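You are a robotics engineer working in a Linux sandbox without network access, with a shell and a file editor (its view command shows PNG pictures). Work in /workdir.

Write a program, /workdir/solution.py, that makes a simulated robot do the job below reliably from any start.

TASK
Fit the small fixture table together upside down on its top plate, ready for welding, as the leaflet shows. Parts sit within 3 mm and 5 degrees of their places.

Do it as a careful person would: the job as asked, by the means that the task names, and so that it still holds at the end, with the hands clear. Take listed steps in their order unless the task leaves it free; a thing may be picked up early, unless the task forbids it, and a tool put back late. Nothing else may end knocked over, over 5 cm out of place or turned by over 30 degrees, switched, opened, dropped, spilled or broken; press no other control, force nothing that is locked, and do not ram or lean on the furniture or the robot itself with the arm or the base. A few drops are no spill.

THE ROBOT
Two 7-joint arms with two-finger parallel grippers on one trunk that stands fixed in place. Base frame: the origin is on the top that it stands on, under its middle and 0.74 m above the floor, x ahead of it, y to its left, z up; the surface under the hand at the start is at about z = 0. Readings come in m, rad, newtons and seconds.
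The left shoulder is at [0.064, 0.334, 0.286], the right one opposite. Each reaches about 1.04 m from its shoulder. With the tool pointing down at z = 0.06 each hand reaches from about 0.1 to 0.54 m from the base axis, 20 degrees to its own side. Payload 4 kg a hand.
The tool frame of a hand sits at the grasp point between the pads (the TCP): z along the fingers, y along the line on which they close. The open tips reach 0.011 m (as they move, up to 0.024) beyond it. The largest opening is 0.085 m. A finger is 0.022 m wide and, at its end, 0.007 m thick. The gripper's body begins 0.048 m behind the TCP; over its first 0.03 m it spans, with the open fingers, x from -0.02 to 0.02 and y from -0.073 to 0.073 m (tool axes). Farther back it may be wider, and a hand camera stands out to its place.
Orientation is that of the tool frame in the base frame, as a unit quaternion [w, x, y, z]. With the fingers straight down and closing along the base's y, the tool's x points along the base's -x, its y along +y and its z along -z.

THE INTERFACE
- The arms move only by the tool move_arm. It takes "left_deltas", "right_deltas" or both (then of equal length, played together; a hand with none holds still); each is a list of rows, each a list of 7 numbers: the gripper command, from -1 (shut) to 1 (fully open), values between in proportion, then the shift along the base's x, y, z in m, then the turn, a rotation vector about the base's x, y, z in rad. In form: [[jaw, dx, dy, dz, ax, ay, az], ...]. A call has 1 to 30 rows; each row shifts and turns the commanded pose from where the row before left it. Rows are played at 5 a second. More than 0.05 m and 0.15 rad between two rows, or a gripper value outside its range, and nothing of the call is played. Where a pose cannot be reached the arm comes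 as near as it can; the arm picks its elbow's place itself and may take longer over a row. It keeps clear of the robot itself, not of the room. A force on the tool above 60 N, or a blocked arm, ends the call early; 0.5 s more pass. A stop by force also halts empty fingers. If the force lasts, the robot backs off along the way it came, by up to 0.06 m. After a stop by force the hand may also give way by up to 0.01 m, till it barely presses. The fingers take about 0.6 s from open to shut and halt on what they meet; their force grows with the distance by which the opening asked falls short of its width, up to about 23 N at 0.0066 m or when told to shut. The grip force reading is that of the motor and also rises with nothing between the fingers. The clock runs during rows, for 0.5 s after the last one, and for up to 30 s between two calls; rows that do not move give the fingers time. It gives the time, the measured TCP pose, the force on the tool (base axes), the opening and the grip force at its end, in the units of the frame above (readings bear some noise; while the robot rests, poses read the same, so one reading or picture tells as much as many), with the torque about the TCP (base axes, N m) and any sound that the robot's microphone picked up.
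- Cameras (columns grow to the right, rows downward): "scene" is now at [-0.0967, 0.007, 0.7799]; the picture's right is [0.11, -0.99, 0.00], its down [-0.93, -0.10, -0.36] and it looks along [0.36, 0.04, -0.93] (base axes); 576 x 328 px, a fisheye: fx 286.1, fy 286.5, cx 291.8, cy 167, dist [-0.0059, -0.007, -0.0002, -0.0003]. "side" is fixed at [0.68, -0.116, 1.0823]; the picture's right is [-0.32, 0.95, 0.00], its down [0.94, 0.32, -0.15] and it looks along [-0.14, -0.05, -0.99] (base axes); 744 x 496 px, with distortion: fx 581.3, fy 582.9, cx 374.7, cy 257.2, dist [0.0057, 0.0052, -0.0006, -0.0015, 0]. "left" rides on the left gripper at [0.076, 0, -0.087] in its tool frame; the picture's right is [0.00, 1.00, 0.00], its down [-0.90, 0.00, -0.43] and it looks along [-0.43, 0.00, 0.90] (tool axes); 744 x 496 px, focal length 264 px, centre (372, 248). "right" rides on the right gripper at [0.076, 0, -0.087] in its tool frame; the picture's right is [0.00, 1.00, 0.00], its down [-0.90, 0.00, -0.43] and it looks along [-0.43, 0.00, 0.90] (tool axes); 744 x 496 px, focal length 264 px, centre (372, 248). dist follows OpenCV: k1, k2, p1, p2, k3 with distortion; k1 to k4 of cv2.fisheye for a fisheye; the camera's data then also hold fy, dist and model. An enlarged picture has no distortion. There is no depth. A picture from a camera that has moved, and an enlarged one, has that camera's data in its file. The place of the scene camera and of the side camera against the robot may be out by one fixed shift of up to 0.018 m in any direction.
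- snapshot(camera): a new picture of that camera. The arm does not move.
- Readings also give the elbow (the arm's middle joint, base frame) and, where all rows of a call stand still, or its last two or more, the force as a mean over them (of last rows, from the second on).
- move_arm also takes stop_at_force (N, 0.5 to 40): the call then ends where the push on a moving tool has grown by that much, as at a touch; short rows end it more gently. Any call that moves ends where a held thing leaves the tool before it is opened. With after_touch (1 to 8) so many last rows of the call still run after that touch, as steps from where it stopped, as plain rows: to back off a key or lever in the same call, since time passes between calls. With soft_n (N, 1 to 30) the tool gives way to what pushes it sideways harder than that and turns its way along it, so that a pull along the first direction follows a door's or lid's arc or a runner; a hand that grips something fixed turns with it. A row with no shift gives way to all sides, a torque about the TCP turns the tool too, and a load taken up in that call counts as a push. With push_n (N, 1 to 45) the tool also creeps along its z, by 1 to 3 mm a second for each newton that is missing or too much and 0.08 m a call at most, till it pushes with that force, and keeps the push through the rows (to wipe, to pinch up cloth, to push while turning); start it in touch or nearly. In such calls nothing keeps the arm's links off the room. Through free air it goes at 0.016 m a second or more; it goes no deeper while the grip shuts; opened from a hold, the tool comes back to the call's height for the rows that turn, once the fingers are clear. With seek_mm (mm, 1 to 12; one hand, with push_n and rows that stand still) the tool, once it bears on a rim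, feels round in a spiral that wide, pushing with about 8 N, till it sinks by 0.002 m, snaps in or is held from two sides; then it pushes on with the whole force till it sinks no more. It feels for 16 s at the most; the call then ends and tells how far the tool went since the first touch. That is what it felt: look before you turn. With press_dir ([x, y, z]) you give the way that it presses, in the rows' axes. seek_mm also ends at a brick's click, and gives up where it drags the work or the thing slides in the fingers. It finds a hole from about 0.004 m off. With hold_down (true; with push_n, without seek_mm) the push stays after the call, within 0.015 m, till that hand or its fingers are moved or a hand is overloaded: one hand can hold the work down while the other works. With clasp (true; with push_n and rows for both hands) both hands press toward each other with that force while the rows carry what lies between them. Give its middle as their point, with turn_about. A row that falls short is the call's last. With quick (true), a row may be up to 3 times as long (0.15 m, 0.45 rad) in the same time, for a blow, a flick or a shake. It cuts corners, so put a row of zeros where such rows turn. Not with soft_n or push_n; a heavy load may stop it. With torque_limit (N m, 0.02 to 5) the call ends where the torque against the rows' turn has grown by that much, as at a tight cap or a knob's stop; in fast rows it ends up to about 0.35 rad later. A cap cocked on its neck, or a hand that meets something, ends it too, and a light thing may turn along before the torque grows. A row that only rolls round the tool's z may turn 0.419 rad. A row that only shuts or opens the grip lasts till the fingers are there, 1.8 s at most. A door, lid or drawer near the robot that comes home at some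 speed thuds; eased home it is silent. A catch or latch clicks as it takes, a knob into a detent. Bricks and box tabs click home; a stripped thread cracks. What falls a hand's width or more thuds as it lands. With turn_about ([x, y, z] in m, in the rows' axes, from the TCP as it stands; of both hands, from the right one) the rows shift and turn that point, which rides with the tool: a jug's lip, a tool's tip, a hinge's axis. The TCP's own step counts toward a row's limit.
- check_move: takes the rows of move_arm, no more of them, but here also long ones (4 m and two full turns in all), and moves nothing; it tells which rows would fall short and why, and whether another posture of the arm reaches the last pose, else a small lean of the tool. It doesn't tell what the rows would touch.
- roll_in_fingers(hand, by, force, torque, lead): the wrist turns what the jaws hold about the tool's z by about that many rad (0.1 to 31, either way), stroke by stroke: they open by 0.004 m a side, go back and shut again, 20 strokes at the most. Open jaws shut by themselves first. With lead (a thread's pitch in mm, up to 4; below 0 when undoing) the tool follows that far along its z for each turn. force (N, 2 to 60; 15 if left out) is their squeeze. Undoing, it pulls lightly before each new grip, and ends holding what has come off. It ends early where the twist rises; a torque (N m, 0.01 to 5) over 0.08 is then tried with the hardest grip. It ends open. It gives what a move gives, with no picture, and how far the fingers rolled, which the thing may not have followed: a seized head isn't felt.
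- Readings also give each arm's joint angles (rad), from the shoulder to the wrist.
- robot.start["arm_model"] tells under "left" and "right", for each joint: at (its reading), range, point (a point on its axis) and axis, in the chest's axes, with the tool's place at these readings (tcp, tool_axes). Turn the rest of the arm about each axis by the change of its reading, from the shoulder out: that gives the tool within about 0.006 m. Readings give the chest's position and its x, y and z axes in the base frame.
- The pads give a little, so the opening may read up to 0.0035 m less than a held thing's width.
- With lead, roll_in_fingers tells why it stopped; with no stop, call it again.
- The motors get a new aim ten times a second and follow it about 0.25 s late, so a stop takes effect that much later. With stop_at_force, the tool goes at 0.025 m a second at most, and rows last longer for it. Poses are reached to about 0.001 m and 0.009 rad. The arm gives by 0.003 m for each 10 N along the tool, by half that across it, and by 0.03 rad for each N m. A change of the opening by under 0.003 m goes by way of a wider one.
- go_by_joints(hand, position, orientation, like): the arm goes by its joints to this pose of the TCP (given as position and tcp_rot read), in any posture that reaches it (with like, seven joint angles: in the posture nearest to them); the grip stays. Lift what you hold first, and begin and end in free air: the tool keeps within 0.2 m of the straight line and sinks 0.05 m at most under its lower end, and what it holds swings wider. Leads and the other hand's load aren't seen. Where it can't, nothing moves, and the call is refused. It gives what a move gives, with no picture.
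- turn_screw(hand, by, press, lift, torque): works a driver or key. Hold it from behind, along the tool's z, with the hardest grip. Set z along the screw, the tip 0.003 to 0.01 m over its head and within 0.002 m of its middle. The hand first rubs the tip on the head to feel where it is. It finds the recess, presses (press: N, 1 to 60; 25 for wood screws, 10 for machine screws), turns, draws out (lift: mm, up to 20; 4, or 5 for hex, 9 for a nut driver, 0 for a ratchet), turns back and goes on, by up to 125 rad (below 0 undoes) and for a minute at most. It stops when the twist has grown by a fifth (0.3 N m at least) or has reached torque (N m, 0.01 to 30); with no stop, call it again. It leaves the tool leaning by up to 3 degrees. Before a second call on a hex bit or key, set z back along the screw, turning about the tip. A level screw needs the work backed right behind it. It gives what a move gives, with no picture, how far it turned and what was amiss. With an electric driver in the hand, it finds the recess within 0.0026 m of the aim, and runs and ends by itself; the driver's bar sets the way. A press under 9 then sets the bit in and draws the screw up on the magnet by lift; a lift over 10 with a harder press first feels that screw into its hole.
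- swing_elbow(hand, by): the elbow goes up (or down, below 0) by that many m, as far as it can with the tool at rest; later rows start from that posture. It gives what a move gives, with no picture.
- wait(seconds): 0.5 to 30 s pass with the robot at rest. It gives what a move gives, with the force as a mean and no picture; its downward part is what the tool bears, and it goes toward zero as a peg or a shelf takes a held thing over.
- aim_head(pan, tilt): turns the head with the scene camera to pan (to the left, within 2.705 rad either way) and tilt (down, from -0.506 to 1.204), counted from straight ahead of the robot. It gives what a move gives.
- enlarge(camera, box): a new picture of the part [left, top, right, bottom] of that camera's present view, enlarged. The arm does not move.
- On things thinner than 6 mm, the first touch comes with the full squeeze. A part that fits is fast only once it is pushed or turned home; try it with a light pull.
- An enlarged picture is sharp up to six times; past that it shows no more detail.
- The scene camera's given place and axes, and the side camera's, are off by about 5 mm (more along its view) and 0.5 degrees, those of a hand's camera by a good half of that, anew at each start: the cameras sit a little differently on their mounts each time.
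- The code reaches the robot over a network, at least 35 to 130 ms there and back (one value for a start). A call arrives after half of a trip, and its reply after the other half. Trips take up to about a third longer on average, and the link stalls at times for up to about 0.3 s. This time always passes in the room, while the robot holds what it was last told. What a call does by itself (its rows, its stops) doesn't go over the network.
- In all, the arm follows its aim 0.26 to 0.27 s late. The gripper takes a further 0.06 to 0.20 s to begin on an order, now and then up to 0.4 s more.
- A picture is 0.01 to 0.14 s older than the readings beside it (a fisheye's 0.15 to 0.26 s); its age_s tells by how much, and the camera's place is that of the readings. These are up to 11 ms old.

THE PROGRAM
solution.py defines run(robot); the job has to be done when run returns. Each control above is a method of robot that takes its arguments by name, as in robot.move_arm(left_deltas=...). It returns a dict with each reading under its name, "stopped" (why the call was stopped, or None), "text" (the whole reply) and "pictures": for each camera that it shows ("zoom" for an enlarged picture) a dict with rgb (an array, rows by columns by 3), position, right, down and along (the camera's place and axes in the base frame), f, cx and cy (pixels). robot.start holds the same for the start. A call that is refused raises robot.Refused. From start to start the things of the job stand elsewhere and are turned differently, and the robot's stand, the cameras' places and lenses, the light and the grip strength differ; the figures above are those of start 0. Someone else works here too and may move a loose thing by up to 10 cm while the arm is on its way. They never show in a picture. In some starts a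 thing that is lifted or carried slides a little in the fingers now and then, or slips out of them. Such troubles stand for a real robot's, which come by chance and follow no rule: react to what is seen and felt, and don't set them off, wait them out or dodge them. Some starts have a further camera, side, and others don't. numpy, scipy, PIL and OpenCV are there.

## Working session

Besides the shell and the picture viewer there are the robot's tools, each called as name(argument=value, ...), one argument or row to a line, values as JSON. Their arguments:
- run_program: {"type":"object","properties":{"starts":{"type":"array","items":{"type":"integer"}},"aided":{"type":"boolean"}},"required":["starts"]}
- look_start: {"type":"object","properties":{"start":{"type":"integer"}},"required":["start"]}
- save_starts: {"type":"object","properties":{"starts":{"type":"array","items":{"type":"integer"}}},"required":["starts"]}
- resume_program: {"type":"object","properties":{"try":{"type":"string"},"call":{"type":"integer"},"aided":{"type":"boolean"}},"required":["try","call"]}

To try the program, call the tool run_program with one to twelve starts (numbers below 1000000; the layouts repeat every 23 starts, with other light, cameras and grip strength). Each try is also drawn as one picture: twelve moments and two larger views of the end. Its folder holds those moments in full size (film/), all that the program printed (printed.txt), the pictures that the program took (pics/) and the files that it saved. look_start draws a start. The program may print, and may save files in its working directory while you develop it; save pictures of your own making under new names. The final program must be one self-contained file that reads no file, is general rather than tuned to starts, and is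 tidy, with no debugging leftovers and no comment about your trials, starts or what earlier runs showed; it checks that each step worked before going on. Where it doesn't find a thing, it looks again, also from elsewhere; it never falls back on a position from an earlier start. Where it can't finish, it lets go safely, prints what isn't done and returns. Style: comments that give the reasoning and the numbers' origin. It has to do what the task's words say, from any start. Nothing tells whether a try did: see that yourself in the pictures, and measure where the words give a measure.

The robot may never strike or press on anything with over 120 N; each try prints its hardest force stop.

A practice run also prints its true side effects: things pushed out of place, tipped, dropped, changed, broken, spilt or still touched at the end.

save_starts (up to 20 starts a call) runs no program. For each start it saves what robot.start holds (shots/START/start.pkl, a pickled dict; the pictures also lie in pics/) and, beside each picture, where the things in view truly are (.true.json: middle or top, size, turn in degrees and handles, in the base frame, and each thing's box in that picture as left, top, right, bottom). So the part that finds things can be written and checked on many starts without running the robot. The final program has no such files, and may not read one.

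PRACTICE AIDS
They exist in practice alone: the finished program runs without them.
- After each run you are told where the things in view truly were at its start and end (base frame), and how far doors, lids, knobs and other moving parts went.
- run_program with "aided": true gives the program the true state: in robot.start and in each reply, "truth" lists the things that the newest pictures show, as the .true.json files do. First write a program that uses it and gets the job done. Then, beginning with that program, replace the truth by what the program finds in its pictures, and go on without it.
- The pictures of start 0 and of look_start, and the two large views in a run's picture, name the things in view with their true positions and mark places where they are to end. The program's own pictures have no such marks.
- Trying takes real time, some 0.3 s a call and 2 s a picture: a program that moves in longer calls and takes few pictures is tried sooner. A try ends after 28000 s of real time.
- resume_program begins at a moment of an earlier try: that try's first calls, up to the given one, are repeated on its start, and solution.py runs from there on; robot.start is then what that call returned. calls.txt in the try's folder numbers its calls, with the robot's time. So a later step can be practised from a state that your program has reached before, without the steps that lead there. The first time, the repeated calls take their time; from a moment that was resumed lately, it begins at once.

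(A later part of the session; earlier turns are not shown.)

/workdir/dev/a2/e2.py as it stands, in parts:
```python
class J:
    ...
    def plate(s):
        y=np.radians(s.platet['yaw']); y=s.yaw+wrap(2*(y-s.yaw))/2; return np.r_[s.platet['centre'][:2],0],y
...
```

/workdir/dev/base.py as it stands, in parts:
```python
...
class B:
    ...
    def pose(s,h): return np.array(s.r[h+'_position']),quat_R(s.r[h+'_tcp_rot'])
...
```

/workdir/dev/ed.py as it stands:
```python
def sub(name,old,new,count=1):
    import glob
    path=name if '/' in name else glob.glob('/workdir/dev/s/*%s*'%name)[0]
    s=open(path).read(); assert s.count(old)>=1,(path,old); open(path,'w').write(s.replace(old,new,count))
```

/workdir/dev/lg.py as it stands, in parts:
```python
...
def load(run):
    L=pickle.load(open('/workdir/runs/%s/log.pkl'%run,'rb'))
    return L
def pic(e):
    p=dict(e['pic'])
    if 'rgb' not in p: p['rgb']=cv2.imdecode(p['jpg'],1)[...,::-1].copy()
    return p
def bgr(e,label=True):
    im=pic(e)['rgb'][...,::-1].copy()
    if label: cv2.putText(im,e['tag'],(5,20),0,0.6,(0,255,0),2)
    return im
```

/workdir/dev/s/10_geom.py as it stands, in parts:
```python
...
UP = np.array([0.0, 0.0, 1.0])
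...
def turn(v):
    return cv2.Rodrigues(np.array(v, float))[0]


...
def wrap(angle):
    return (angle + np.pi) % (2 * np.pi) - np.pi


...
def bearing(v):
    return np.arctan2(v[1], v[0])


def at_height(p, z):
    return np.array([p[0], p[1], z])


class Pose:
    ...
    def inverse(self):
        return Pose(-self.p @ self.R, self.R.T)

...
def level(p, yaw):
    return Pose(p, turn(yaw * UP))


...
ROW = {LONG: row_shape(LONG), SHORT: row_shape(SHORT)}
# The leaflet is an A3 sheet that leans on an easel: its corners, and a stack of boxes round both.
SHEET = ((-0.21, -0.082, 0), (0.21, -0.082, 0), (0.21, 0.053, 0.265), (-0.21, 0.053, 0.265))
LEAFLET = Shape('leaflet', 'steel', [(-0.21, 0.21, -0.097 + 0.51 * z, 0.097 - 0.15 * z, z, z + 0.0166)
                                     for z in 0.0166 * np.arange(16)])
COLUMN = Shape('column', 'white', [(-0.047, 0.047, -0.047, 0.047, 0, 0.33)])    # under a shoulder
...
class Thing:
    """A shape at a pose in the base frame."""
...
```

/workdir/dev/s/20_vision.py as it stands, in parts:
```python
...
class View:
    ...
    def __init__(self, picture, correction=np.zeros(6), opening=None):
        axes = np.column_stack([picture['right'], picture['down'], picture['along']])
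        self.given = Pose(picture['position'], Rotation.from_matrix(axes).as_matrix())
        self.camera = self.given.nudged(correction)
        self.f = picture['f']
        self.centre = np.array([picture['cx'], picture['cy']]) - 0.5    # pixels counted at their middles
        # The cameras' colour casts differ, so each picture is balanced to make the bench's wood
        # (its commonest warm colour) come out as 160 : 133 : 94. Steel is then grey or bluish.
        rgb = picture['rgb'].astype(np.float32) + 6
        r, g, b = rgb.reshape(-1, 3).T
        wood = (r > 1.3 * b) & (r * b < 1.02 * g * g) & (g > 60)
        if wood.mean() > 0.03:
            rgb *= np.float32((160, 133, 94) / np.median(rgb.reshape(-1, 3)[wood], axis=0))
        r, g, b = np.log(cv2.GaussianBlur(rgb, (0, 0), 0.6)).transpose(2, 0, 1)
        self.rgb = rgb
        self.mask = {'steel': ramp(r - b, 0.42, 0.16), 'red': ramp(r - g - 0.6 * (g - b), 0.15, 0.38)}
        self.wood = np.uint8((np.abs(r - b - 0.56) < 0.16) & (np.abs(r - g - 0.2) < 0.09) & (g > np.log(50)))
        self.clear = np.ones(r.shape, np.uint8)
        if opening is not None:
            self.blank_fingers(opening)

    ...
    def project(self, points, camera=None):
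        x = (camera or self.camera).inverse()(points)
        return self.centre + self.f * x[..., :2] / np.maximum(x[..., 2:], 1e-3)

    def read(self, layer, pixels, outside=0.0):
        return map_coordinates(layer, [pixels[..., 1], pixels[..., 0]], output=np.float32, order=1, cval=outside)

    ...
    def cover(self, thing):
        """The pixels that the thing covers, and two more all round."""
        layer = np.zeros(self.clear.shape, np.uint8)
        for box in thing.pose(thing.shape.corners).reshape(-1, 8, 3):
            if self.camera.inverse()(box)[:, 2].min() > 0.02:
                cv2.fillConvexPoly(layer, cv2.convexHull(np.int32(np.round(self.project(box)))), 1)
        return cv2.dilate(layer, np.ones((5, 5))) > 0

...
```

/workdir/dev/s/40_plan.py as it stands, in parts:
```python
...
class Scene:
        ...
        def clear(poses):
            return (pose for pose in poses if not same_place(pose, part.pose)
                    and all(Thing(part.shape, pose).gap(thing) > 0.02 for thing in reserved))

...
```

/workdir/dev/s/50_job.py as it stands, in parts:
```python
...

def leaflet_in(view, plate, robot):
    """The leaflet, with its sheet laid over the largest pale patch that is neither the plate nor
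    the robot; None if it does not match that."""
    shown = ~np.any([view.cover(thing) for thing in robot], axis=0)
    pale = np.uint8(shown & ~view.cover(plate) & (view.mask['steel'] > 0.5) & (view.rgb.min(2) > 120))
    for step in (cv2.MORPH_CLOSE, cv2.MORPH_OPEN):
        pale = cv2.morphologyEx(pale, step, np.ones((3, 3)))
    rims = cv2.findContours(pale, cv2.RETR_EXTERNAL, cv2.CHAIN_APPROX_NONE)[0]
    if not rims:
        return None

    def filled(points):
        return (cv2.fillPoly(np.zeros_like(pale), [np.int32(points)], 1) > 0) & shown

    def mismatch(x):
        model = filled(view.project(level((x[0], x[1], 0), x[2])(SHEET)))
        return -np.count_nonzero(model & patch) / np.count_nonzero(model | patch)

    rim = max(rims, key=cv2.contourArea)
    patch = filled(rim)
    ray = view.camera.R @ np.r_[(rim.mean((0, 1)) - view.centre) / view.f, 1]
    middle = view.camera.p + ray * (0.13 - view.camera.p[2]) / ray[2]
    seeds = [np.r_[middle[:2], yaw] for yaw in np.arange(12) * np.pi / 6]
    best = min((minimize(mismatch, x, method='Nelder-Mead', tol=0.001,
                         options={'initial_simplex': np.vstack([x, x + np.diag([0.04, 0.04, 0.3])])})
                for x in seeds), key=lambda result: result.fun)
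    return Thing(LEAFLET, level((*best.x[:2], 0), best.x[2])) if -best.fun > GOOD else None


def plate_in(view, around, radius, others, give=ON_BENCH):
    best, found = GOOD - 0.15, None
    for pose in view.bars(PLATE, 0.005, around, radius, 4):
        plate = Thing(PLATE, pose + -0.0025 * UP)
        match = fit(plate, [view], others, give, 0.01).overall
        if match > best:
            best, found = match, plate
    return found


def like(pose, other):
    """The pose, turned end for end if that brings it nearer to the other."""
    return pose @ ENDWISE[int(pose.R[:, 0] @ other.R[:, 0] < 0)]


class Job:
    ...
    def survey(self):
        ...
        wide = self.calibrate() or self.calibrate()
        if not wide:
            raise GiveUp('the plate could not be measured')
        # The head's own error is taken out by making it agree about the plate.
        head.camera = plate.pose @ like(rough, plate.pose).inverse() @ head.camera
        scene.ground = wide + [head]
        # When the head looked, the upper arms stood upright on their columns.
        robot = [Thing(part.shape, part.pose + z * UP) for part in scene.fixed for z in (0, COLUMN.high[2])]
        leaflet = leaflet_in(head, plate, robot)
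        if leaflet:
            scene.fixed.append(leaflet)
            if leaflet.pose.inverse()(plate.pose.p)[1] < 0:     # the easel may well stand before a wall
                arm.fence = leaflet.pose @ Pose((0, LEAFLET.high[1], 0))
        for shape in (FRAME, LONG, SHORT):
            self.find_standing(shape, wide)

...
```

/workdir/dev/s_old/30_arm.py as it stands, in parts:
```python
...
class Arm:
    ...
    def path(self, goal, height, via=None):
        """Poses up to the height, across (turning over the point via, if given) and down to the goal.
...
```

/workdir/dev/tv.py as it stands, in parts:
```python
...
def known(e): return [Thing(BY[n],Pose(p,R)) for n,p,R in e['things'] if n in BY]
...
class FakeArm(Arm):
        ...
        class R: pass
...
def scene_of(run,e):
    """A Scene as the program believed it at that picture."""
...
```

```bash
cd /workdir; cat dev/lg.py; cat dev/t_stand.py; cat dev/s/90_dev.py | head -110; ls runs | tr '\n' ' '; ls dev
```

```text
import pickle,cv2,numpy as np,sys,glob
sys.path.insert(0,'/workdir/dev')
from mont import mont
def load(run):
    L=pickle.load(open('/workdir/runs/%s/log.pkl'%run,'rb'))
    return L
def pic(e):
    p=dict(e['pic'])
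    if 'rgb' not in p: p['rgb']=cv2.imdecode(p['jpg'],1)[...,::-1].copy()
    return p
def bgr(e,label=True):
    im=pic(e)['rgb'][...,::-1].copy()
    if label: cv2.putText(im,e['tag'],(5,20),0,0.6,(0,255,0),2)
    return im
exec(open('/workdir/dev/tv.py').read())
import os
for d in sorted(sum((glob.glob('/workdir/runs/'+a) for a in sys.argv[1:]),[])):
    run=os.path.basename(d); L=load(run)
    e=next(e for e in L if 'corr' in e and e['corr'].any())
    e=dict(e); e.setdefault('racks',{}); e.setdefault('fitted',{})
    job=job_of(run,e); sc=job.scene; sc.loose=[]; sc.racks={}; sc.fitted={}
    wide=[v for v in (view(x,e['corr']) for x in L if 'calibrate' in x['tag']) if v.camera.p[2]>0.3]; sc.ground=wide
    truth=[t for x in L[:8] for t in x['truth'] or []]
    job.look=lambda *a,**k:[]; M=[]; m0=job.measure
    def meas(*a,**k): r=m0(*a,**k); M.append(r); return r
    job.measure=meas; out=[]; c0=time.process_time()
    for sh in (FRAME,LONG,SHORT):
        M.clear()
        try: job.find_standing(sh,wide); err=np.abs([vs(p,truth) for p in sc.parts(sh)]).max(0)[[0,1,3]].round(1)
        except GiveUp: err='FAIL'
        out.append('%s %s %s'%(sh.name[:2],np.sort(M)[::-1][:3],err))
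    print(run,len(wide),' | '.join(out),'cpu %.0f'%(time.process_time()-c0),flush=True)


# ================= development recorder (never part of the final file) =================
import pickle, sys, traceback, functools, time as _time
np.set_printoptions(precision=1, suppress=True, linewidth=200)
_out = open('trace.txt', 'w')
_S = dict(t=0, depth=0, truth=[], n=0, pics=[], hist=[], stack=[], job=None, r=None, last={}, notes=[])
_SH = {'long rib': LONG, 'short rib': SHORT, 'red leg frame': FRAME}
_HOOK = globals().get('_HOOK')
def _log(*a): print('%6.1f c%.0f #%d' % (_S['t'], _time.process_time(), _S['n']), ' ' * _S['depth'], *a, file=_out, flush=True)
def _vs(th):
    c = [t for t in _S['truth'] if _SH.get(t['name'], PLATE if 'plate' in t['name'] else LEAFLET if 'leaf' in t['name'] else None) is th.shape]
    if not c: return ''
    t = min(c, key=lambda t: np.linalg.norm(t['centre'] - th.pose.p)); y = np.radians(t['yaw'])
    d = turn(-y * UP) @ (th.pose.p - t['centre']) * 1e3
    return 'vs truth %s yaw %.1f tilt %.1f/%s' % (d, np.degrees(wrap(2 * (bearing(th.pose.R[:, 0]) - y)) / 2), np.degrees(np.arccos(min(1, th.pose.R[2, 2]))), t['tilt'])
def _f(v):
    if isinstance(v, Thing): return '%s@%s' % (v.shape.name, _f(v.pose))
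    if isinstance(v, Shape): return v.name
    if isinstance(v, Plan): return 'PLAN %s %s goal %s' % (_f(v.part), _f(v.grip), _f(v.goal))
    if isinstance(v, Grip): return '[%s cost %.2f tool-tilt %.0f roll %.0f]' % (v.kind, v.cost, np.degrees(np.arccos(-v.start.R[2, 2])), np.degrees(np.arcsin(v.pose.R[2, 1])))
    if isinstance(v, Pose): return '(%.4f %.4f %.4f y%.1f t%.0f)' % (*v.p, np.degrees(bearing(v.R[:, 0])), np.degrees(np.arccos(np.clip(v.R[2, 2], -1, 1))))
    if isinstance(v, (float, np.floating)): return '%.2f' % v
    if isinstance(v, np.ndarray) and v.shape == (3,): return '[%.3f %.3f %.3f]' % tuple(v)
    if isinstance(v, tuple) and len(v) < 5: return ' '.join(map(_f, v))
    if isinstance(v, (bool, np.bool_, int, np.integer)) or v is None: return str(v)
    if isinstance(v, list): return 'x%d' % len(v)
    return '.'
class _Robot:
    def __init__(s, robot): s._r = robot; s.start = robot.start; s.Refused = robot.Refused; _S['truth'] = robot.start.get('truth') or []
    def __getattr__(s, name):
        def call(**kw):
            job = _S['job']
            if _HOOK and name == 'move_arm': kw = _HOOK(job, kw) or kw
            try: r = getattr(s._r, name)(**kw)
            except s.Refused as e: _log('REFUSED', name, e); raise
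            _S['n'] += 1; _S['t'] = r.get('time', _S['t']); _S['truth'] = r.get('truth') or _S['truth']
            read = {k: v for k, v in r.items() if k not in ('pictures', 'arm_model')}
            if 'left_position' in r: _S['r'] = read
            _S['hist'].append((name, list(_S['stack']), read))
            for t in r.get('truth') or []:
                if 'plate' in t['name'] or 'leaf' in t['name']:
                    o = _S['last'].get(t['name'], t); _S['last'][t['name']] = t
                    if np.linalg.norm(np.subtract(o['centre'], t['centre'])) > 0.0015: _log('MOVED', t['name'], o['centre'], t['centre'], o['yaw'], t['yaw'])
            if name in ('snapshot', 'enlarge'):
                p = dict(r['pictures'][kw['camera'] if name == 'snapshot' else 'zoom'])
                p['jpg'] = cv2.imencode('.jpg', p.pop('rgb')[..., ::-1], [cv2.IMWRITE_JPEG_QUALITY, 96, cv2.IMWRITE_JPEG_SAMPLING_FACTOR, cv2.IMWRITE_JPEG_SAMPLING_FACTOR_444])[1]
                st = dict(corr=job.arm.correction, things=[(t.shape.name, t.pose.p, t.pose.R) for t in job.scene.things()],
                          racks={k.name: (t.pose.p, t.pose.R) for k, t in job.scene.racks.items()},
                          fitted={k: (t.pose.p, t.pose.R) for k, t in job.scene.fitted.items()},
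                          held=job.held and (job.held.shape.name, job.in_hand.p, job.in_hand.R)) if job and job.scene else {}
                _S['pics'].append(dict(tag='/'.join(_S['stack'][-3:]), n=_S['n'], cam=kw['camera'], pic=p, read=_S['r'], truth=r.get('truth'), **st))
                _log('picture', len(_S['pics']) - 1)
            elif name == 'swing_elbow': _log('  elbow', kw['by'], r[kw['hand'] + '_elbow'], np.array(r[kw['hand'] + '_position']) * 1e3 - job.arm.aim.p * 1e3, r.get('stopped') or '')
            elif name == 'go_by_joints': _log('  by joints', np.array(kw['like']), r.get('stopped') or '')
            elif name == 'move_arm' and job and job.arm:
                a = job.arm; h = a.side; p = np.array(r[h + '_position']); opts = {k: v for k, v in kw.items() if 'deltas' not in k and k != 'press_dir'}
                ex = [l for l in r['text'].split('\n') if 'short' in l or 'sound' in l or 'heard' in l or 'left the' in l]
                if opts or r['stopped'] or ex or 'caught' in _S['stack'] or np.linalg.norm(p - a.aim.p) > 0.006 and len(kw.get(h + '_deltas', ())) < 30:
                    _log('  move', list(opts), 'pos-aim', turn(-yaw_of(a.aim.R) * UP) @ (p - a.aim.p) * 1e3, 'z %.1f' % (p[2] * 1e3), 'F', turn(-yaw_of(a.aim.R) * UP) @ r[h + '_contact_force'], 'o %.1f' % (r[h + '_opening'] * 1e3), (r['stopped'] or '')[:40], [l[:90] for l in ex] or '')
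            return r
        return call
def _trace(cls, name):
    fn = getattr(cls, name)
    @functools.wraps(fn)
    def w(self, *a, **k):
        if cls is Job: _S['job'] = self
        job = _S['job']; quiet = name in ('measure', 'track_plate', 'doubted', 'rough_poses', 'lie_of', 'next_plan', 'plan_for', 'route', 'add_standing', 'look', 'travel', 'note'); c0 = _time.process_time()
        if not quiet: _log('>', name, *map(_f, a))
        _S['depth'] += 1; _S['stack'].append(name)
        try: r = fn(self, *a, **k)
        except Exception as e: _log('!', name, repr(e), [(t['centre'], t['yaw'], t['tilt']) for t in _S['truth'] if job.held and _SH.get(t['name']) is job.held.shape] if name in ('advance',) else ''); raise
        finally: _S['depth'] -= 1; _S['stack'].pop()
        cpu = _time.process_time() - c0
        if name == 'measure':
            if r > (0.5 if 'lie_of' not in _S['stack'] else 2) or 'inspect' in _S['stack'][-1:] or 'check_parts' in _S['stack'][-1:]: _log('<', name, _f(float(r)), _f(a[0]), _vs(a[0]), _f(_S.get('match')))
        elif name == 'doubted':
            if r: _log('<', name, r, _f(a[0]), _f(_S.get('match')), _f(_S.get('fitted')), _vs(a[0]))
        elif name == 'track_plate': _log('<', name, _f(r), _f(_S.get('match')), _f(self.scene.plate), _vs(self.scene.plate))
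        elif name == 'route':
            if r is None or cpu > 1.5 or len(r) > 3: _log('<', name, r and 'legs %d height %.3f' % (len(r), r[1][0].p[2]), 'cpu %.1f' % cpu)
        elif name == 'next_plan': _log('<', name, _f(r), 'cpu %.1f' % cpu)
        elif name == 'look':
            if not r: _log('<', name, 'NO VIEW', *map(_f, a))
        elif name == 'lie_of': _log('<', name, _f(r), _vs(r[1]), 'cpu %.1f' % cpu)
        elif name == 'note': _log('<', name, _f(a[0]), 'loose' if a[0] in self.scene.loose else 'fitted')
        elif name == 'survey': _log('<', name, [t.shape.name[:2] for t in self.scene.loose], [_f(t) + _vs(t) for t in self.scene.fixed if t.shape is LEAFLET], self.arm.correction * 1e3)
        elif name in ('work_in', 'caught', 'grip_anew', 'pick'): _log('<', name, _f(r), self.held and _vs(Thing(self.held.shape, self.arm.pose @ self.in_hand)))
        elif r is not None and name not in ('head_view', 'both_sides', 'over_plate', 'plan_for'): _log('<', name, _f(r), 'cpu %.1f' % cpu if cpu > 1.5 else '')
        return r
    setattr(cls, name, w)
for _n in [n for n, f in vars(Job).items() if callable(f) and n[0] != '_' and n not in ('check_hold', 'crosswise', 'stops', 'at_place')]: _trace(Job, _n)
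for _n in ('next_plan', 'route'): _trace(Scene, _n)
_fit = fit
def fit(*a, **k):
    r = _fit(*a, **k); _S['match'] = tuple(map(float, r)); _S['fitted'] = a[0].pose; return r
_run = run
def run(robot):
    try: _run(_Robot(robot))
    except Exception: _log(traceback.format_exc()); print('CRASH', traceback.format_exc()[-300:])
    finally:
        _log('END'); pickle.dump(_S['pics'], open('log.pkl', 'wb')); pickle.dump(_S['hist'], open('hist.pkl', 'wb'))
003_start3 004_start3 005_start3 006_start3 007_start4 008_start4 009_start4 010_start4 011_start4 012_start0 012_start11 012_start7 013_start0 013_start1 013_start10 013_start11 013_start12 013_start2 013_start22 013_start5 013_start6 013_start7 013_start8 013_start9 014_start4 014_start9 015_start10 016_start24 016_start28 016_start30 017_start3 017_start7 018_start0 018_start1 018_start10 018_start11 018_start12 018_start2 018_start22 018_start4 018_start5 018_start6 018_start8 018_start9 019_start0 019_start22 020_start0 020_start1 020_start10 020_start11 020_start12 020_start2 020_start5 020_start6 020_start8 020_start9 021_start10 021_start13 021_start14 021_start15 021_start16 021_start17 021_start18 021_start19 021_start20 021_start21 021_start23 021_start9 a2
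aided1.py
base.py
brief.py
build.sh
ed.py
hook_drop.py
ins.py
kin0.py
lg.py
mont.py
pf0.py
s
s_old
s_old2
s_old3
show.py
t_case.py
t_fallen.py
t_leaf.py
t_leaf2.py
t_plan.py
t_stand.py
t_stress.py
tv.py
x_seek.py
```

```bash
cd /workdir; cat > /tmp/a.py <<'E'
exec(open('/workdir/dev/tv.py').read())
ims=[]
for run in ('021_start23','020_start11','021_start14'):
    L=load(run)
    heads=[e for e in L if e['cam']=='scene']
    wide=[e for e in L if 'calibrate' in e['tag']][:4]
    print(run,len(heads),[ (t['name'],t['centre'],t['yaw']) for e in L[:6] for t in e['truth'] or [] if 'leaf' in t['name']][:1], heads[-1]['pic']['jpg'].shape, pic(heads[-1])['rgb'].shape)
    row=[cv2.resize(bgr(heads[-1],False),(330,330))]+[cv2.resize(bgr(e,False),(495,330)) for e in (wide[0],wide[1],wide[3])]
    ims.append(np.hstack(row))
cv2.imwrite('/tmp/o.png',np.vstack(ims))
E
python /tmp/a.py
```

```text
021_start23 1 [('leaflet', [0.294, -0.53, 0.133], 123.0)] (126151,) (576, 576, 3)
020_start11 2 [('leaflet', [0.565, -0.142, 0.133], -174.0)] (132683,) (576, 576, 3)
021_start14 2 [('leaflet', [0.578, -0.115, 0.133], -172.0)] (122673,) (576, 576, 3)
```

View /tmp/o.png

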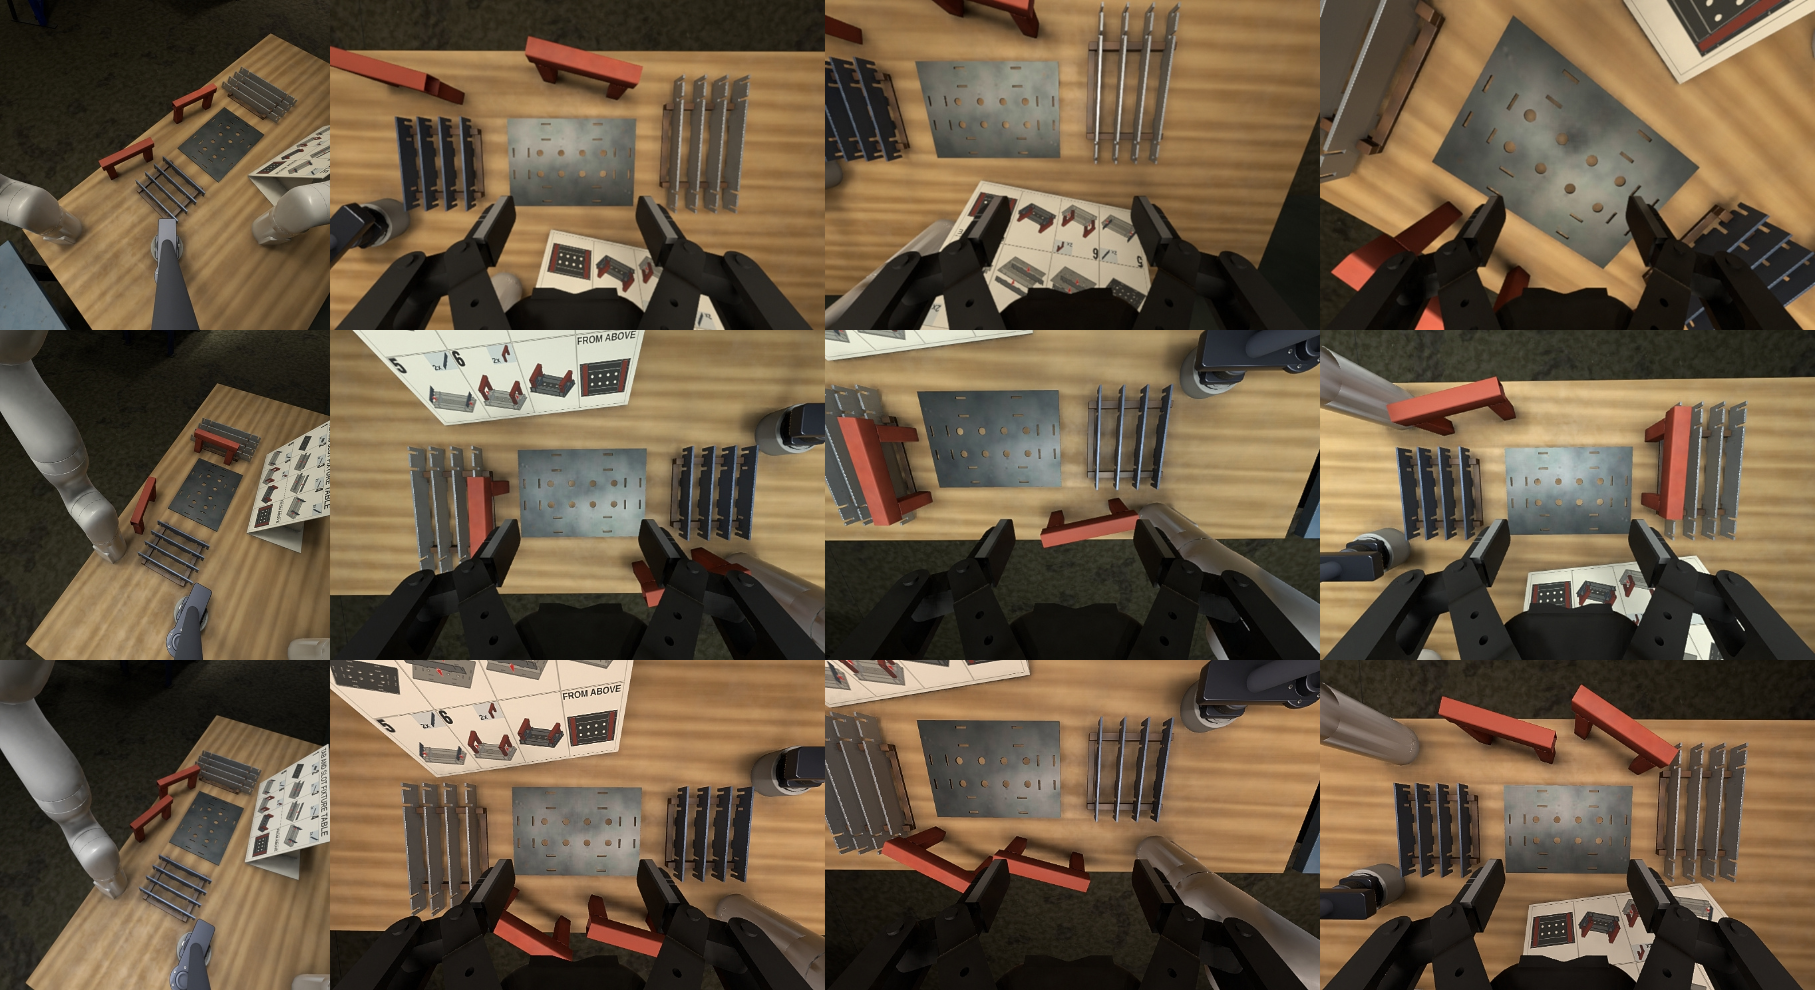

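```bash
cd /workdir; cat dev/ed.py; cp -r dev/s dev/s_old4; cat > /tmp/a.py <<'E'
exec(open('/workdir/dev/ed.py').read())
s=open('/workdir/dev/s/50_job.py').read()
old=s[s.index('def leaflet_in('):s.index('def plate_in(')]
new='''def leaflet_in(views, known):
    """The leaflet, placed so that in all views together its sheet covers the most paper and the least wood.

    What an outline encloses is summed along it, from a table of each picture's running sums.
    None if there is no such sheet within 0.6 m of the first known thing.
    """
    tables = []
    for view in views:
        shown = (view.clear > 0) & ~np.any([view.cover(thing) for thing in known], axis=0)
        tables.append(cv2.integral(np.where(view.paper, 1, -0.1 - 0.9 * view.wood) * shown / view.f ** 2))

    def covered(x):
        c, s = np.cos(x[..., 2:]), np.sin(x[..., 2:])
        a, b, z = SHEET.T
        points = np.stack(np.broadcast_arrays(x[..., :1] + c * a - s * b, x[..., 1:2] + s * a + c * b, z), -1)
        total = 0
        for view, table in zip(views, tables):
            u, v = np.moveaxis(np.clip(view.project(points) + 0.5, 0, view.clear.shape[::-1]), -1, 0)
            between, onward = (u + np.roll(u, -1, -1)) / 2, np.roll(v, -1, -1)
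            sums = [map_coordinates(table, [row, between], order=1).sum(-1) for row in (v, onward)]
            total += (sums[1] - sums[0]) * np.sign((between * (onward - v)).sum(-1))
        return total

    steps = np.arange(-0.6, 0.61, 0.05)
    seeds = np.array(list(itertools.product(steps, steps, np.arange(18) * np.pi / 9))) + at_height(known[0].pose.p, 0)
    best = min((minimize(lambda x: -covered(x), x, method='Nelder-Mead', tol=1e-4,
                         options={'initial_simplex': np.vstack([x, x + np.diag([0.03, 0.03, 0.2])])})
                for x in seeds[np.argsort(-covered(seeds))[:12]]), key=lambda result: result.fun)
    global DBG; DBG = -best.fun
    return Thing(LEAFLET, level(at_height(best.x, 0), best.x[2])) if -best.fun > 0.05 else None


'''
sub('job',old,new)
sub('job','leaflet_in(head, plate, robot)','leaflet_in(scene.ground, [plate, *robot])')
sub('geom','''# The leaflet is an A3 sheet that leans on an easel: its corners, and a stack of boxes round both.
SHEET = ((-0.21, -0.082, 0), (0.21, -0.082, 0), (0.21, 0.053, 0.265), (-0.21, 0.053, 0.265))
''','''# The leaflet is an A3 sheet that leans on an easel: points round its rim, and a stack of boxes round both.
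CORNERS = np.array([(-0.21, -0.082, 0), (0.21, -0.082, 0), (0.21, 0.053, 0.265), (-0.21, 0.053, 0.265)])
SHEET = np.linspace(CORNERS, np.roll(CORNERS, -1, 0), 16, endpoint=False, axis=1).reshape(-1, 3)
''')
sub('vision','''        self.clear = np.ones(r.shape, np.uint8)
''','''        self.paper = (np.abs(r - b - 0.13) < 0.17) & (b > np.log(120))      # bright, and a little warm
        self.clear = np.ones(r.shape, np.uint8)
''')
E
python /tmp/a.py
cat > dev/t_leaf3.py <<'E'
exec(open('/workdir/dev/tv.py').read())
import os
def case(run):
    L=load(run)
    e=next(e for e in L if 'corr' in e and e['corr'].any())
    e=dict(e); e.setdefault('racks',{}); e.setdefault('fitted',{})
    sc=scene_of(run,e); fixed=[t for t in sc.fixed if t.shape is not LEAFLET]
    wide=[v for v in (view(x,e['corr']) for x in L if 'calibrate' in x['tag']) if v.camera.p[2]>0.3]
    head=view([x for x in L if x['cam']=='scene'][-1])
    rough=plate_in(head,sc.plate.pose.p,0.1,[],(0.02,)*5+(0.1,)).pose
    head.camera=sc.plate.pose@like(rough,sc.plate.pose).inverse()@head.camera
    robot=[Thing(p.shape,p.pose+z*UP) for p in fixed for z in (0,COLUMN.high[2])]
    t=next(t for x in L[:8] for t in x['truth'] or [] if 'leaf' in t['name'])
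    return wide+[head],[sc.plate,*robot],t
if __name__=='__main__':
  for d in sorted(sum((glob.glob('/workdir/runs/'+a) for a in sys.argv[1:]),[])):
    run=os.path.basename(d); views,kn,t=case(run); c0=time.process_time()
    f=leaflet_in(views,kn); y=np.radians(t['yaw'])
    print(run,'%.2f'%DBG, f and (turn(-y*UP)@(f.pose.p-t['centre'])*1e3)[:2].round(1), f and '%.1f'%np.degrees(wrap(bearing(f.pose.R[:,0])-y)),'cpu %.1f'%(time.process_time()-c0),flush=True)
E
python dev/t_leaf3.py '017_*' '019_*' '020_start11' '021_*'
```

```text
def sub(name,old,new,count=1):
    import glob
    path=name if '/' in name else glob.glob('/workdir/dev/s/*%s*'%name)[0]
    s=open(path).read(); assert s.count(old)>=1,(path,old); open(path,'w').write(s.replace(old,new,count))
017_start3 0.99 [  0.9 -13.9] -0.3 cpu 0.9
017_start7 0.51 [  0.3 -11. ] 0.1 cpu 0.7
019_start0 0.44 [  1.1 -11.4] -0.1 cpu 0.7
019_start22 0.74 [  0.4 -12.9] -0.0 cpu 0.9
020_start11 0.82 [  1.4 -11.7] -0.4 cpu 0.9
021_start10 0.61 [  0.2 -11.4] 0.5 cpu 0.9
021_start13 0.61 [  0.3 -14.2] 0.5 cpu 0.9
021_start14 1.15 [ -0.3 -11.6] 0.1 cpu 0.8
021_start15 0.40 [  1.1 -13.6] 0.1 cpu 0.8
021_start16 0.82 [ -0.1 -11.5] -0.2 cpu 0.9
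021_start17 0.85 [ -1.4 -13.4] -0.8 cpu 0.9
021_start18 0.47 [  1.3 -12. ] -0.3 cpu 0.9
021_start19 0.91 [ -0.  -12.5] 0.1 cpu 0.9
021_start20 0.66 [ -0.  -12.1] 0.5 cpu 0.9
021_start21 1.33 [ -0.7 -13.6] -0.0 cpu 0.8
021_start23 0.45 [  1.3 -14.4] -0.0 cpu 0.7
021_start9 0.72 [  0.8 -12.8] 0.2 cpu 0.8
```

```bash
cd /workdir; python - <<'E'
exec(open('/workdir/dev/ed.py').read())
sub('geom','(-0.21, -0.082, 0), (0.21, -0.082, 0), (0.21, 0.053, 0.265), (-0.21, 0.053, 0.265)','(-0.21, -0.095, 0), (0.21, -0.095, 0), (0.21, 0.04, 0.265), (-0.21, 0.04, 0.265)')
sub('job','    global DBG; DBG = -best.fun\n','')
sub('job','if -best.fun > 0.05 else None','if -best.fun > 0.1 else None')
sub('/workdir/dev/t_leaf3.py',"'%.2f'%DBG, ","")
E
grep -h "< survey" runs/021_start14/trace.txt | cut -c1-260; grep -B9 -A2 "MOVED leaf" runs/021_start14/trace.txt | cut -c1-200 | head -30
```

```text
  54.5 c17 #30  < survey ['le', 'le', 'lo', 'lo', 'lo', 'lo', 'sh', 'sh', 'sh', 'sh'] ['leaflet@(0.5886 -0.1101 0.0000 y-174.1 t0)vs truth [ -11.2   -3.3 -133. ] yaw -2.1 tilt 0.0/0'] [ 1.3 -2.7 -0.3  6.4 -2.2 -1.8]
 233.4 c65 #110    > inspect PLAN long rib@(0.6832 0.1748 0.0241 y90.0 t0) [top cost 0.00 tool-tilt 0 roll 0] goal (0.4508 0.0779 0.0210 y0.0 t0)
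 238.9 c65 #113      picture 28
 238.9 c65 #113     < measure 1.00 long rib@(0.6829 0.1752 0.0240 y90.0 t0) vs truth [-0.2  0.9 -0. ] yaw -0.0 tilt 0.2/0 1.00 1.00 1.00
 238.9 c65 #113    < inspect True 
 238.9 c65 #113    > pick long rib@(0.6829 0.1752 0.0240 y90.0 t0) [top cost 0.00 tool-tilt 0 roll 0]
 243.0 c65 #115       move ['stop_at_force'] pos-aim [-1.  -0.   1.3] z 38.3 F [0.2 0.2 0.5] o 20.9  
 245.4 c65 #117    < pick True vs truth [ 0.2  0.3 -0. ] yaw -0.0 tilt 0.1/0
 245.4 c65 #117    > seat (-0.0000 -0.0565 0.0185 y-0.0 t0) True
 245.4 c66 #117      HOOK long  9/21
 250.9 c66 #118      MOVED leaflet [0.578, -0.115, 0.133] [0.578, -0.12, 0.133] -172.0 -173.0
 250.9 c66 #118      ! travel Dropped() 
 250.9 c66 #118     ! seat Dropped() 
```

```bash
cd /workdir; cat dev/show.py; for s in 16 18 19; do echo == $s; grep -n -m1 -A7 "< doubted True long rib@(0.4" runs/021_start$s/trace.txt | cut -c1-215; done
```

```text
exec(open('/workdir/dev/tv.py').read())
# show.py RUN k k k ... : pictures with what was believed
run=sys.argv[1]; L=load(run); ims=[]
for k in sys.argv[2:]:
    e=L[int(k)]; v=view(e); T=known(e); im=draw(v,[t for t in T if t.shape is not LEAFLET],T,1); cv2.putText(im,'%s #%d'%(k,e['n']),(5,20),0,0.6,(0,255,255),2); ims.append(im)
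while len(ims)%2 and len(ims)>1: ims.append(ims[0]*0)
cv2.imwrite('/tmp/o.png',np.vstack([np.hstack(ims[i:i+2]) for i in range(0,len(ims),2)]))
== 16
153: 237.7 c40 #130     < doubted True long rib@(0.4502 0.1911 0.0209 y0.0 t0) 0.31 0.26 0.46 (0.4501 0.1920 0.0238 y-0.0 t1) vs truth [ 0.2 -6.9  0.9] yaw 0.0 tilt 0.0/23
154- 237.7 c40 #130     > both_sides (0.4502 0.1911 0.0209 y0.0 t0) 0.15
155- 244.8 c40 #133       picture 27
156- 247.8 c40 #136       picture 28
157- 247.8 c40 #136     < doubted True long rib@(0.4502 0.1911 0.0209 y0.0 t0) 0.07 0.02 0.12 (0.4491 0.1906 0.0177 y-0.2 t1) vs truth [ 0.2 -6.9  0.9] yaw 0.0 tilt 0.0/23
158- 247.8 c41 #136     < measure 0.13 long rib@(0.4476 0.1950 0.0172 y-0.9 t12) vs truth [-2.4 -3.  -2.8] yaw -0.9 tilt 12.2/23 0.14 0.10 0.19
159- 247.8 c41 #136    > add_fallen long rib . [0.460 0.042 0.000]
160- 247.8 c41 #136     < rough_poses x0 
== 18
415: 622.7 c79 #380     < doubted True long rib@(0.4496 0.0429 0.0211 y-0.0 t0) 0.30 0.38 0.19 (0.4481 0.0436 0.0164 y0.1 t2) vs truth [-0.4 -7.1  1.1] yaw -0.0 tilt 0.0/24
416- 622.7 c79 #380     > both_sides (0.4496 0.0429 0.0211 y-0.0 t0) 0.15
417- 626.9 c79 #383       picture 63
418- 630.6 c79 #386       picture 64
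419- 630.6 c79 #386     < doubted True long rib@(0.4496 0.0429 0.0211 y-0.0 t0) 0.21 0.23 0.18 (0.4507 0.0441 0.0167 y-0.3 t1) vs truth [-0.4 -7.1  1.1] yaw -0.0 tilt 0.0/24
420- 630.6 c79 #386     < measure 0.21 long rib@(0.4505 0.0458 0.0158 y-0.1 t7) vs truth [ 0.5 -4.2 -4.2] yaw -0.1 tilt 7.1/24 0.21 0.26 0.13
421- 630.6 c79 #386     < doubted True short rib@(0.3481 0.1350 0.0211 y90.0 t0) 0.49 0.44 0.66 (0.3473 0.1362 0.0225 y90.1 t1) vs truth [ 1.   0.1 -8.9] yaw -0.0 tilt 0.0/5
422- 630.6 c79 #386     > both_sides (0.3481 0.1350 0.0211 y90.0 t0) 0.15
== 19
108: 172.8 c35 #89     < doubted True long rib@(0.4494 0.0785 0.0210 y-0.0 t0) 0.21 0.19 0.22 (0.4475 0.0770 0.0202 y-0.3 t1) vs truth [-0.6  6.5  1. ] yaw -0.0 tilt 0.0/23
109- 172.8 c35 #89     > both_sides (0.4494 0.0785 0.0210 y-0.0 t0) 0.15
110- 186.0 c35 #92       picture 20
111- 189.1 c35 #95       picture 21
112- 189.1 c35 #95     < doubted True long rib@(0.4494 0.0785 0.0210 y-0.0 t0) 0.08 0.06 0.11 (0.4485 0.0777 0.0175 y0.3 t1) vs truth [-0.6  6.5  1. ] yaw -0.0 tilt 0.0/23
113- 189.1 c35 #95     < measure 0.09 long rib@(0.4486 0.0742 0.0171 y-0.9 t4) vs truth [-1.4  2.2 -2.9] yaw -0.9 tilt 4.5/23 0.12 0.04 0.20
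114- 189.1 c35 #95    > add_fallen long rib . [0.456 0.191 0.000]
115- 189.1 c36 #95     < rough_poses x1 
```

```bash
cd /workdir; grep -E "HOOK|> find_lost|< lie_of|< note|picture" runs/021_start9/trace.txt | awk '/HOOK/{h++} h>=1' | cut -c1-170 | grep -vE "lie_of 0\.[0-4]" | awk '/picture/{p=p" "$NF; next} {if(p)print "      pics"p; p=""; print}' | head -60
```

```text
  98.0 c18 #46      HOOK long  22/24
      pics 10
 108.2 c18 #51   > find_lost [0.459 0.077 0.139]
      pics 11 12 13
 119.8 c28 #60     < lie_of 0.91 long rib@(0.4413 0.1062 0.0253 y-0.5 t1) vs truth [0.3 0.2 0.3] yaw -0.5 tilt 0.8/0 cpu 9.3
 119.8 c28 #60     < note long rib@(0.4413 0.1062 0.0253 y-0.5 t1) loose
      pics 14 15 16 17 18 19 20 21 22 23 24 25 26 27 28
 273.8 c36 #155      HOOK long  8/15
 279.3 c36 #157   > find_lost [0.458 0.228 0.177]
      pics 29 30 31
 291.8 c44 #166     < lie_of 0.87 long rib@(0.6418 0.1920 0.0151 y40.8 t93) vs truth [-0.6  0.5  0.1] yaw -0.2 tilt 93.2/93 cpu 7.3
 291.8 c44 #166     < note long rib@(0.6418 0.1920 0.0151 y40.8 t93) loose
      pics 32 33 34 35 36 37
 330.5 c61 #185     < lie_of 0.54 long rib@(0.4401 0.0607 0.0442 y-0.0 t22) vs truth [ -9.9 -10.3  24.2] yaw -0.0 tilt 22.3/24 cpu 8.6
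      pics 38 39 40
 351.4 c68 #194     < lie_of 0.71 long rib@(0.4502 0.0720 0.0183 y-0.4 t24) vs truth [ 0.2  1.  -1.7] yaw -0.4 tilt 23.7/24 cpu 6.0
 351.4 c68 #194     < note long rib@(0.4502 0.0720 0.0183 y-0.4 t24) loose
      pics 41 42 43 44 45 46 47 48
 436.0 c72 #243      HOOK long  3/5
 441.0 c72 #246   > find_lost [0.458 0.080 0.126]
      pics 49 50 51 52 53 54 55 56
 480.1 c85 #270     < lie_of 0.50 long rib@(0.4503 0.0617 0.0069 y0.1 t87) vs truth [  0.3 -16.3 -14.1] yaw 0.1 tilt 86.6/0 cpu 3.9
      pics 57 58 59 60 61 62 63 64 65 66
 544.4 c109 #301     < lie_of 0 long rib@(0.6726 0.2270 0.0027 y91.6 t119) vs truth [222.6  35.  -18.3] yaw -88.4 tilt 119.3/0 cpu 3.8
      pics 67 68 69 70 71 72 73 74 75 76 77 78 79 80 81 82 83 84 85 86 87 88 89
 720.9 c173 #373     < lie_of 0.97 long rib@(0.4500 0.0785 0.0205 y0.0 t1) vs truth [-0.   0.5 -0.5] yaw 0.0 tilt 0.7/0 cpu 8.7
 720.9 c173 #373     < note long rib@(0.4500 0.0789 0.0210 y0.0 t0) fitted
      pics 90 91
 754.6 c175 #386   > find_lost [0.750 0.172 0.142]
      pics 92 93 94
 769.5 c181 #396     < lie_of 0.94 long rib@(0.7614 0.1775 0.0200 y96.8 t90) vs truth [ 0.4 -0.5 -0. ] yaw -0.2 tilt 90.0/90 cpu 6.0
 769.5 c181 #396     < note long rib@(0.7614 0.1775 0.0200 y96.8 t90) loose
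      pics 95 96 97 98 99
 851.0 c183 #447   > find_lost [0.469 0.227 0.078]
      pics 100 101 102
 862.7 c192 #456     < lie_of 0.75 long rib@(0.4593 0.2330 0.0265 y0.2 t22) vs truth [-0.3 -7.   1.5] yaw 0.2 tilt 22.3/0 cpu 8.2
 862.7 c192 #456     < note long rib@(0.4593 0.2330 0.0265 y0.2 t22) loose
      pics 103 104 105 106
 894.4 c193 #471     > find_lost [0.459 0.233 0.027]
      pics 107 108 109
 905.6 c200 #480       < lie_of 0.92 long rib@(0.4590 0.2489 0.0052 y-0.0 t99) vs truth [ 0.  -0.9 -0.8] yaw -0.0 tilt 99.5/100 cpu 5.6
 905.6 c200 #480       < note long rib@(0.4590 0.2489 0.0052 y-0.0 t99) loose
      pics 110 111 112 113 114 115 116
 967.7 c205 #515     > find_lost [0.459 0.267 0.005]
      pics 117 118 119
 977.7 c211 #524       < lie_of 0.91 long rib@(0.4593 0.2508 0.0049 y0.0 t99) vs truth [-0.3 -0.8 -0.1] yaw 0.0 tilt 99.4/100 cpu 5.3
 977.7 c211 #524       < note long rib@(0.4593 0.2508 0.0049 y0.0 t99) loose
      pics 120 121 122 123
1012.4 c216 #542     > find_lost [0.459 0.267 0.005]
      pics 124 125 126
1023.0 c223 #551       < lie_of 0.90 long rib@(0.4594 0.2508 0.0049 y0.0 t99) vs truth [-0.4 -0.8 -0.1] yaw 0.0 tilt 99.4/99 cpu 6.6
1023.0 c223 #551       < note long rib@(0.4594 0.2508 0.0049 y0.0 t99) loose
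1023.0 c241 #551    > find_lost [0.459 0.251 0.005]
      pics 127 128 129
1058.8 c248 #561      < lie_of 0.89 long rib@(0.4593 0.2508 0.0049 y0.0 t99) vs truth [-0.3 -0.8 -0.1] yaw 0.0 tilt 99.4/99 cpu 6.1
1058.8 c248 #561      < note long rib@(0.4593 0.2508 0.0049 y0.0 t99) loose
      pics 130 131
1082.0 c249 #572   > find_lost [0.459 0.254 0.086]
      pics 132 133 134
1094.5 c254 #581     < lie_of 1.00 long rib@(0.4604 0.2654 0.0020 y0.1 t90) vs truth [-0.4 -0.4 -0. ] yaw 0.1 tilt 90.0/90 cpu 3.9
```

```bash
cd /workdir; python dev/show.py 021_start9 49 100 101 102
```

```text
(no output)
```

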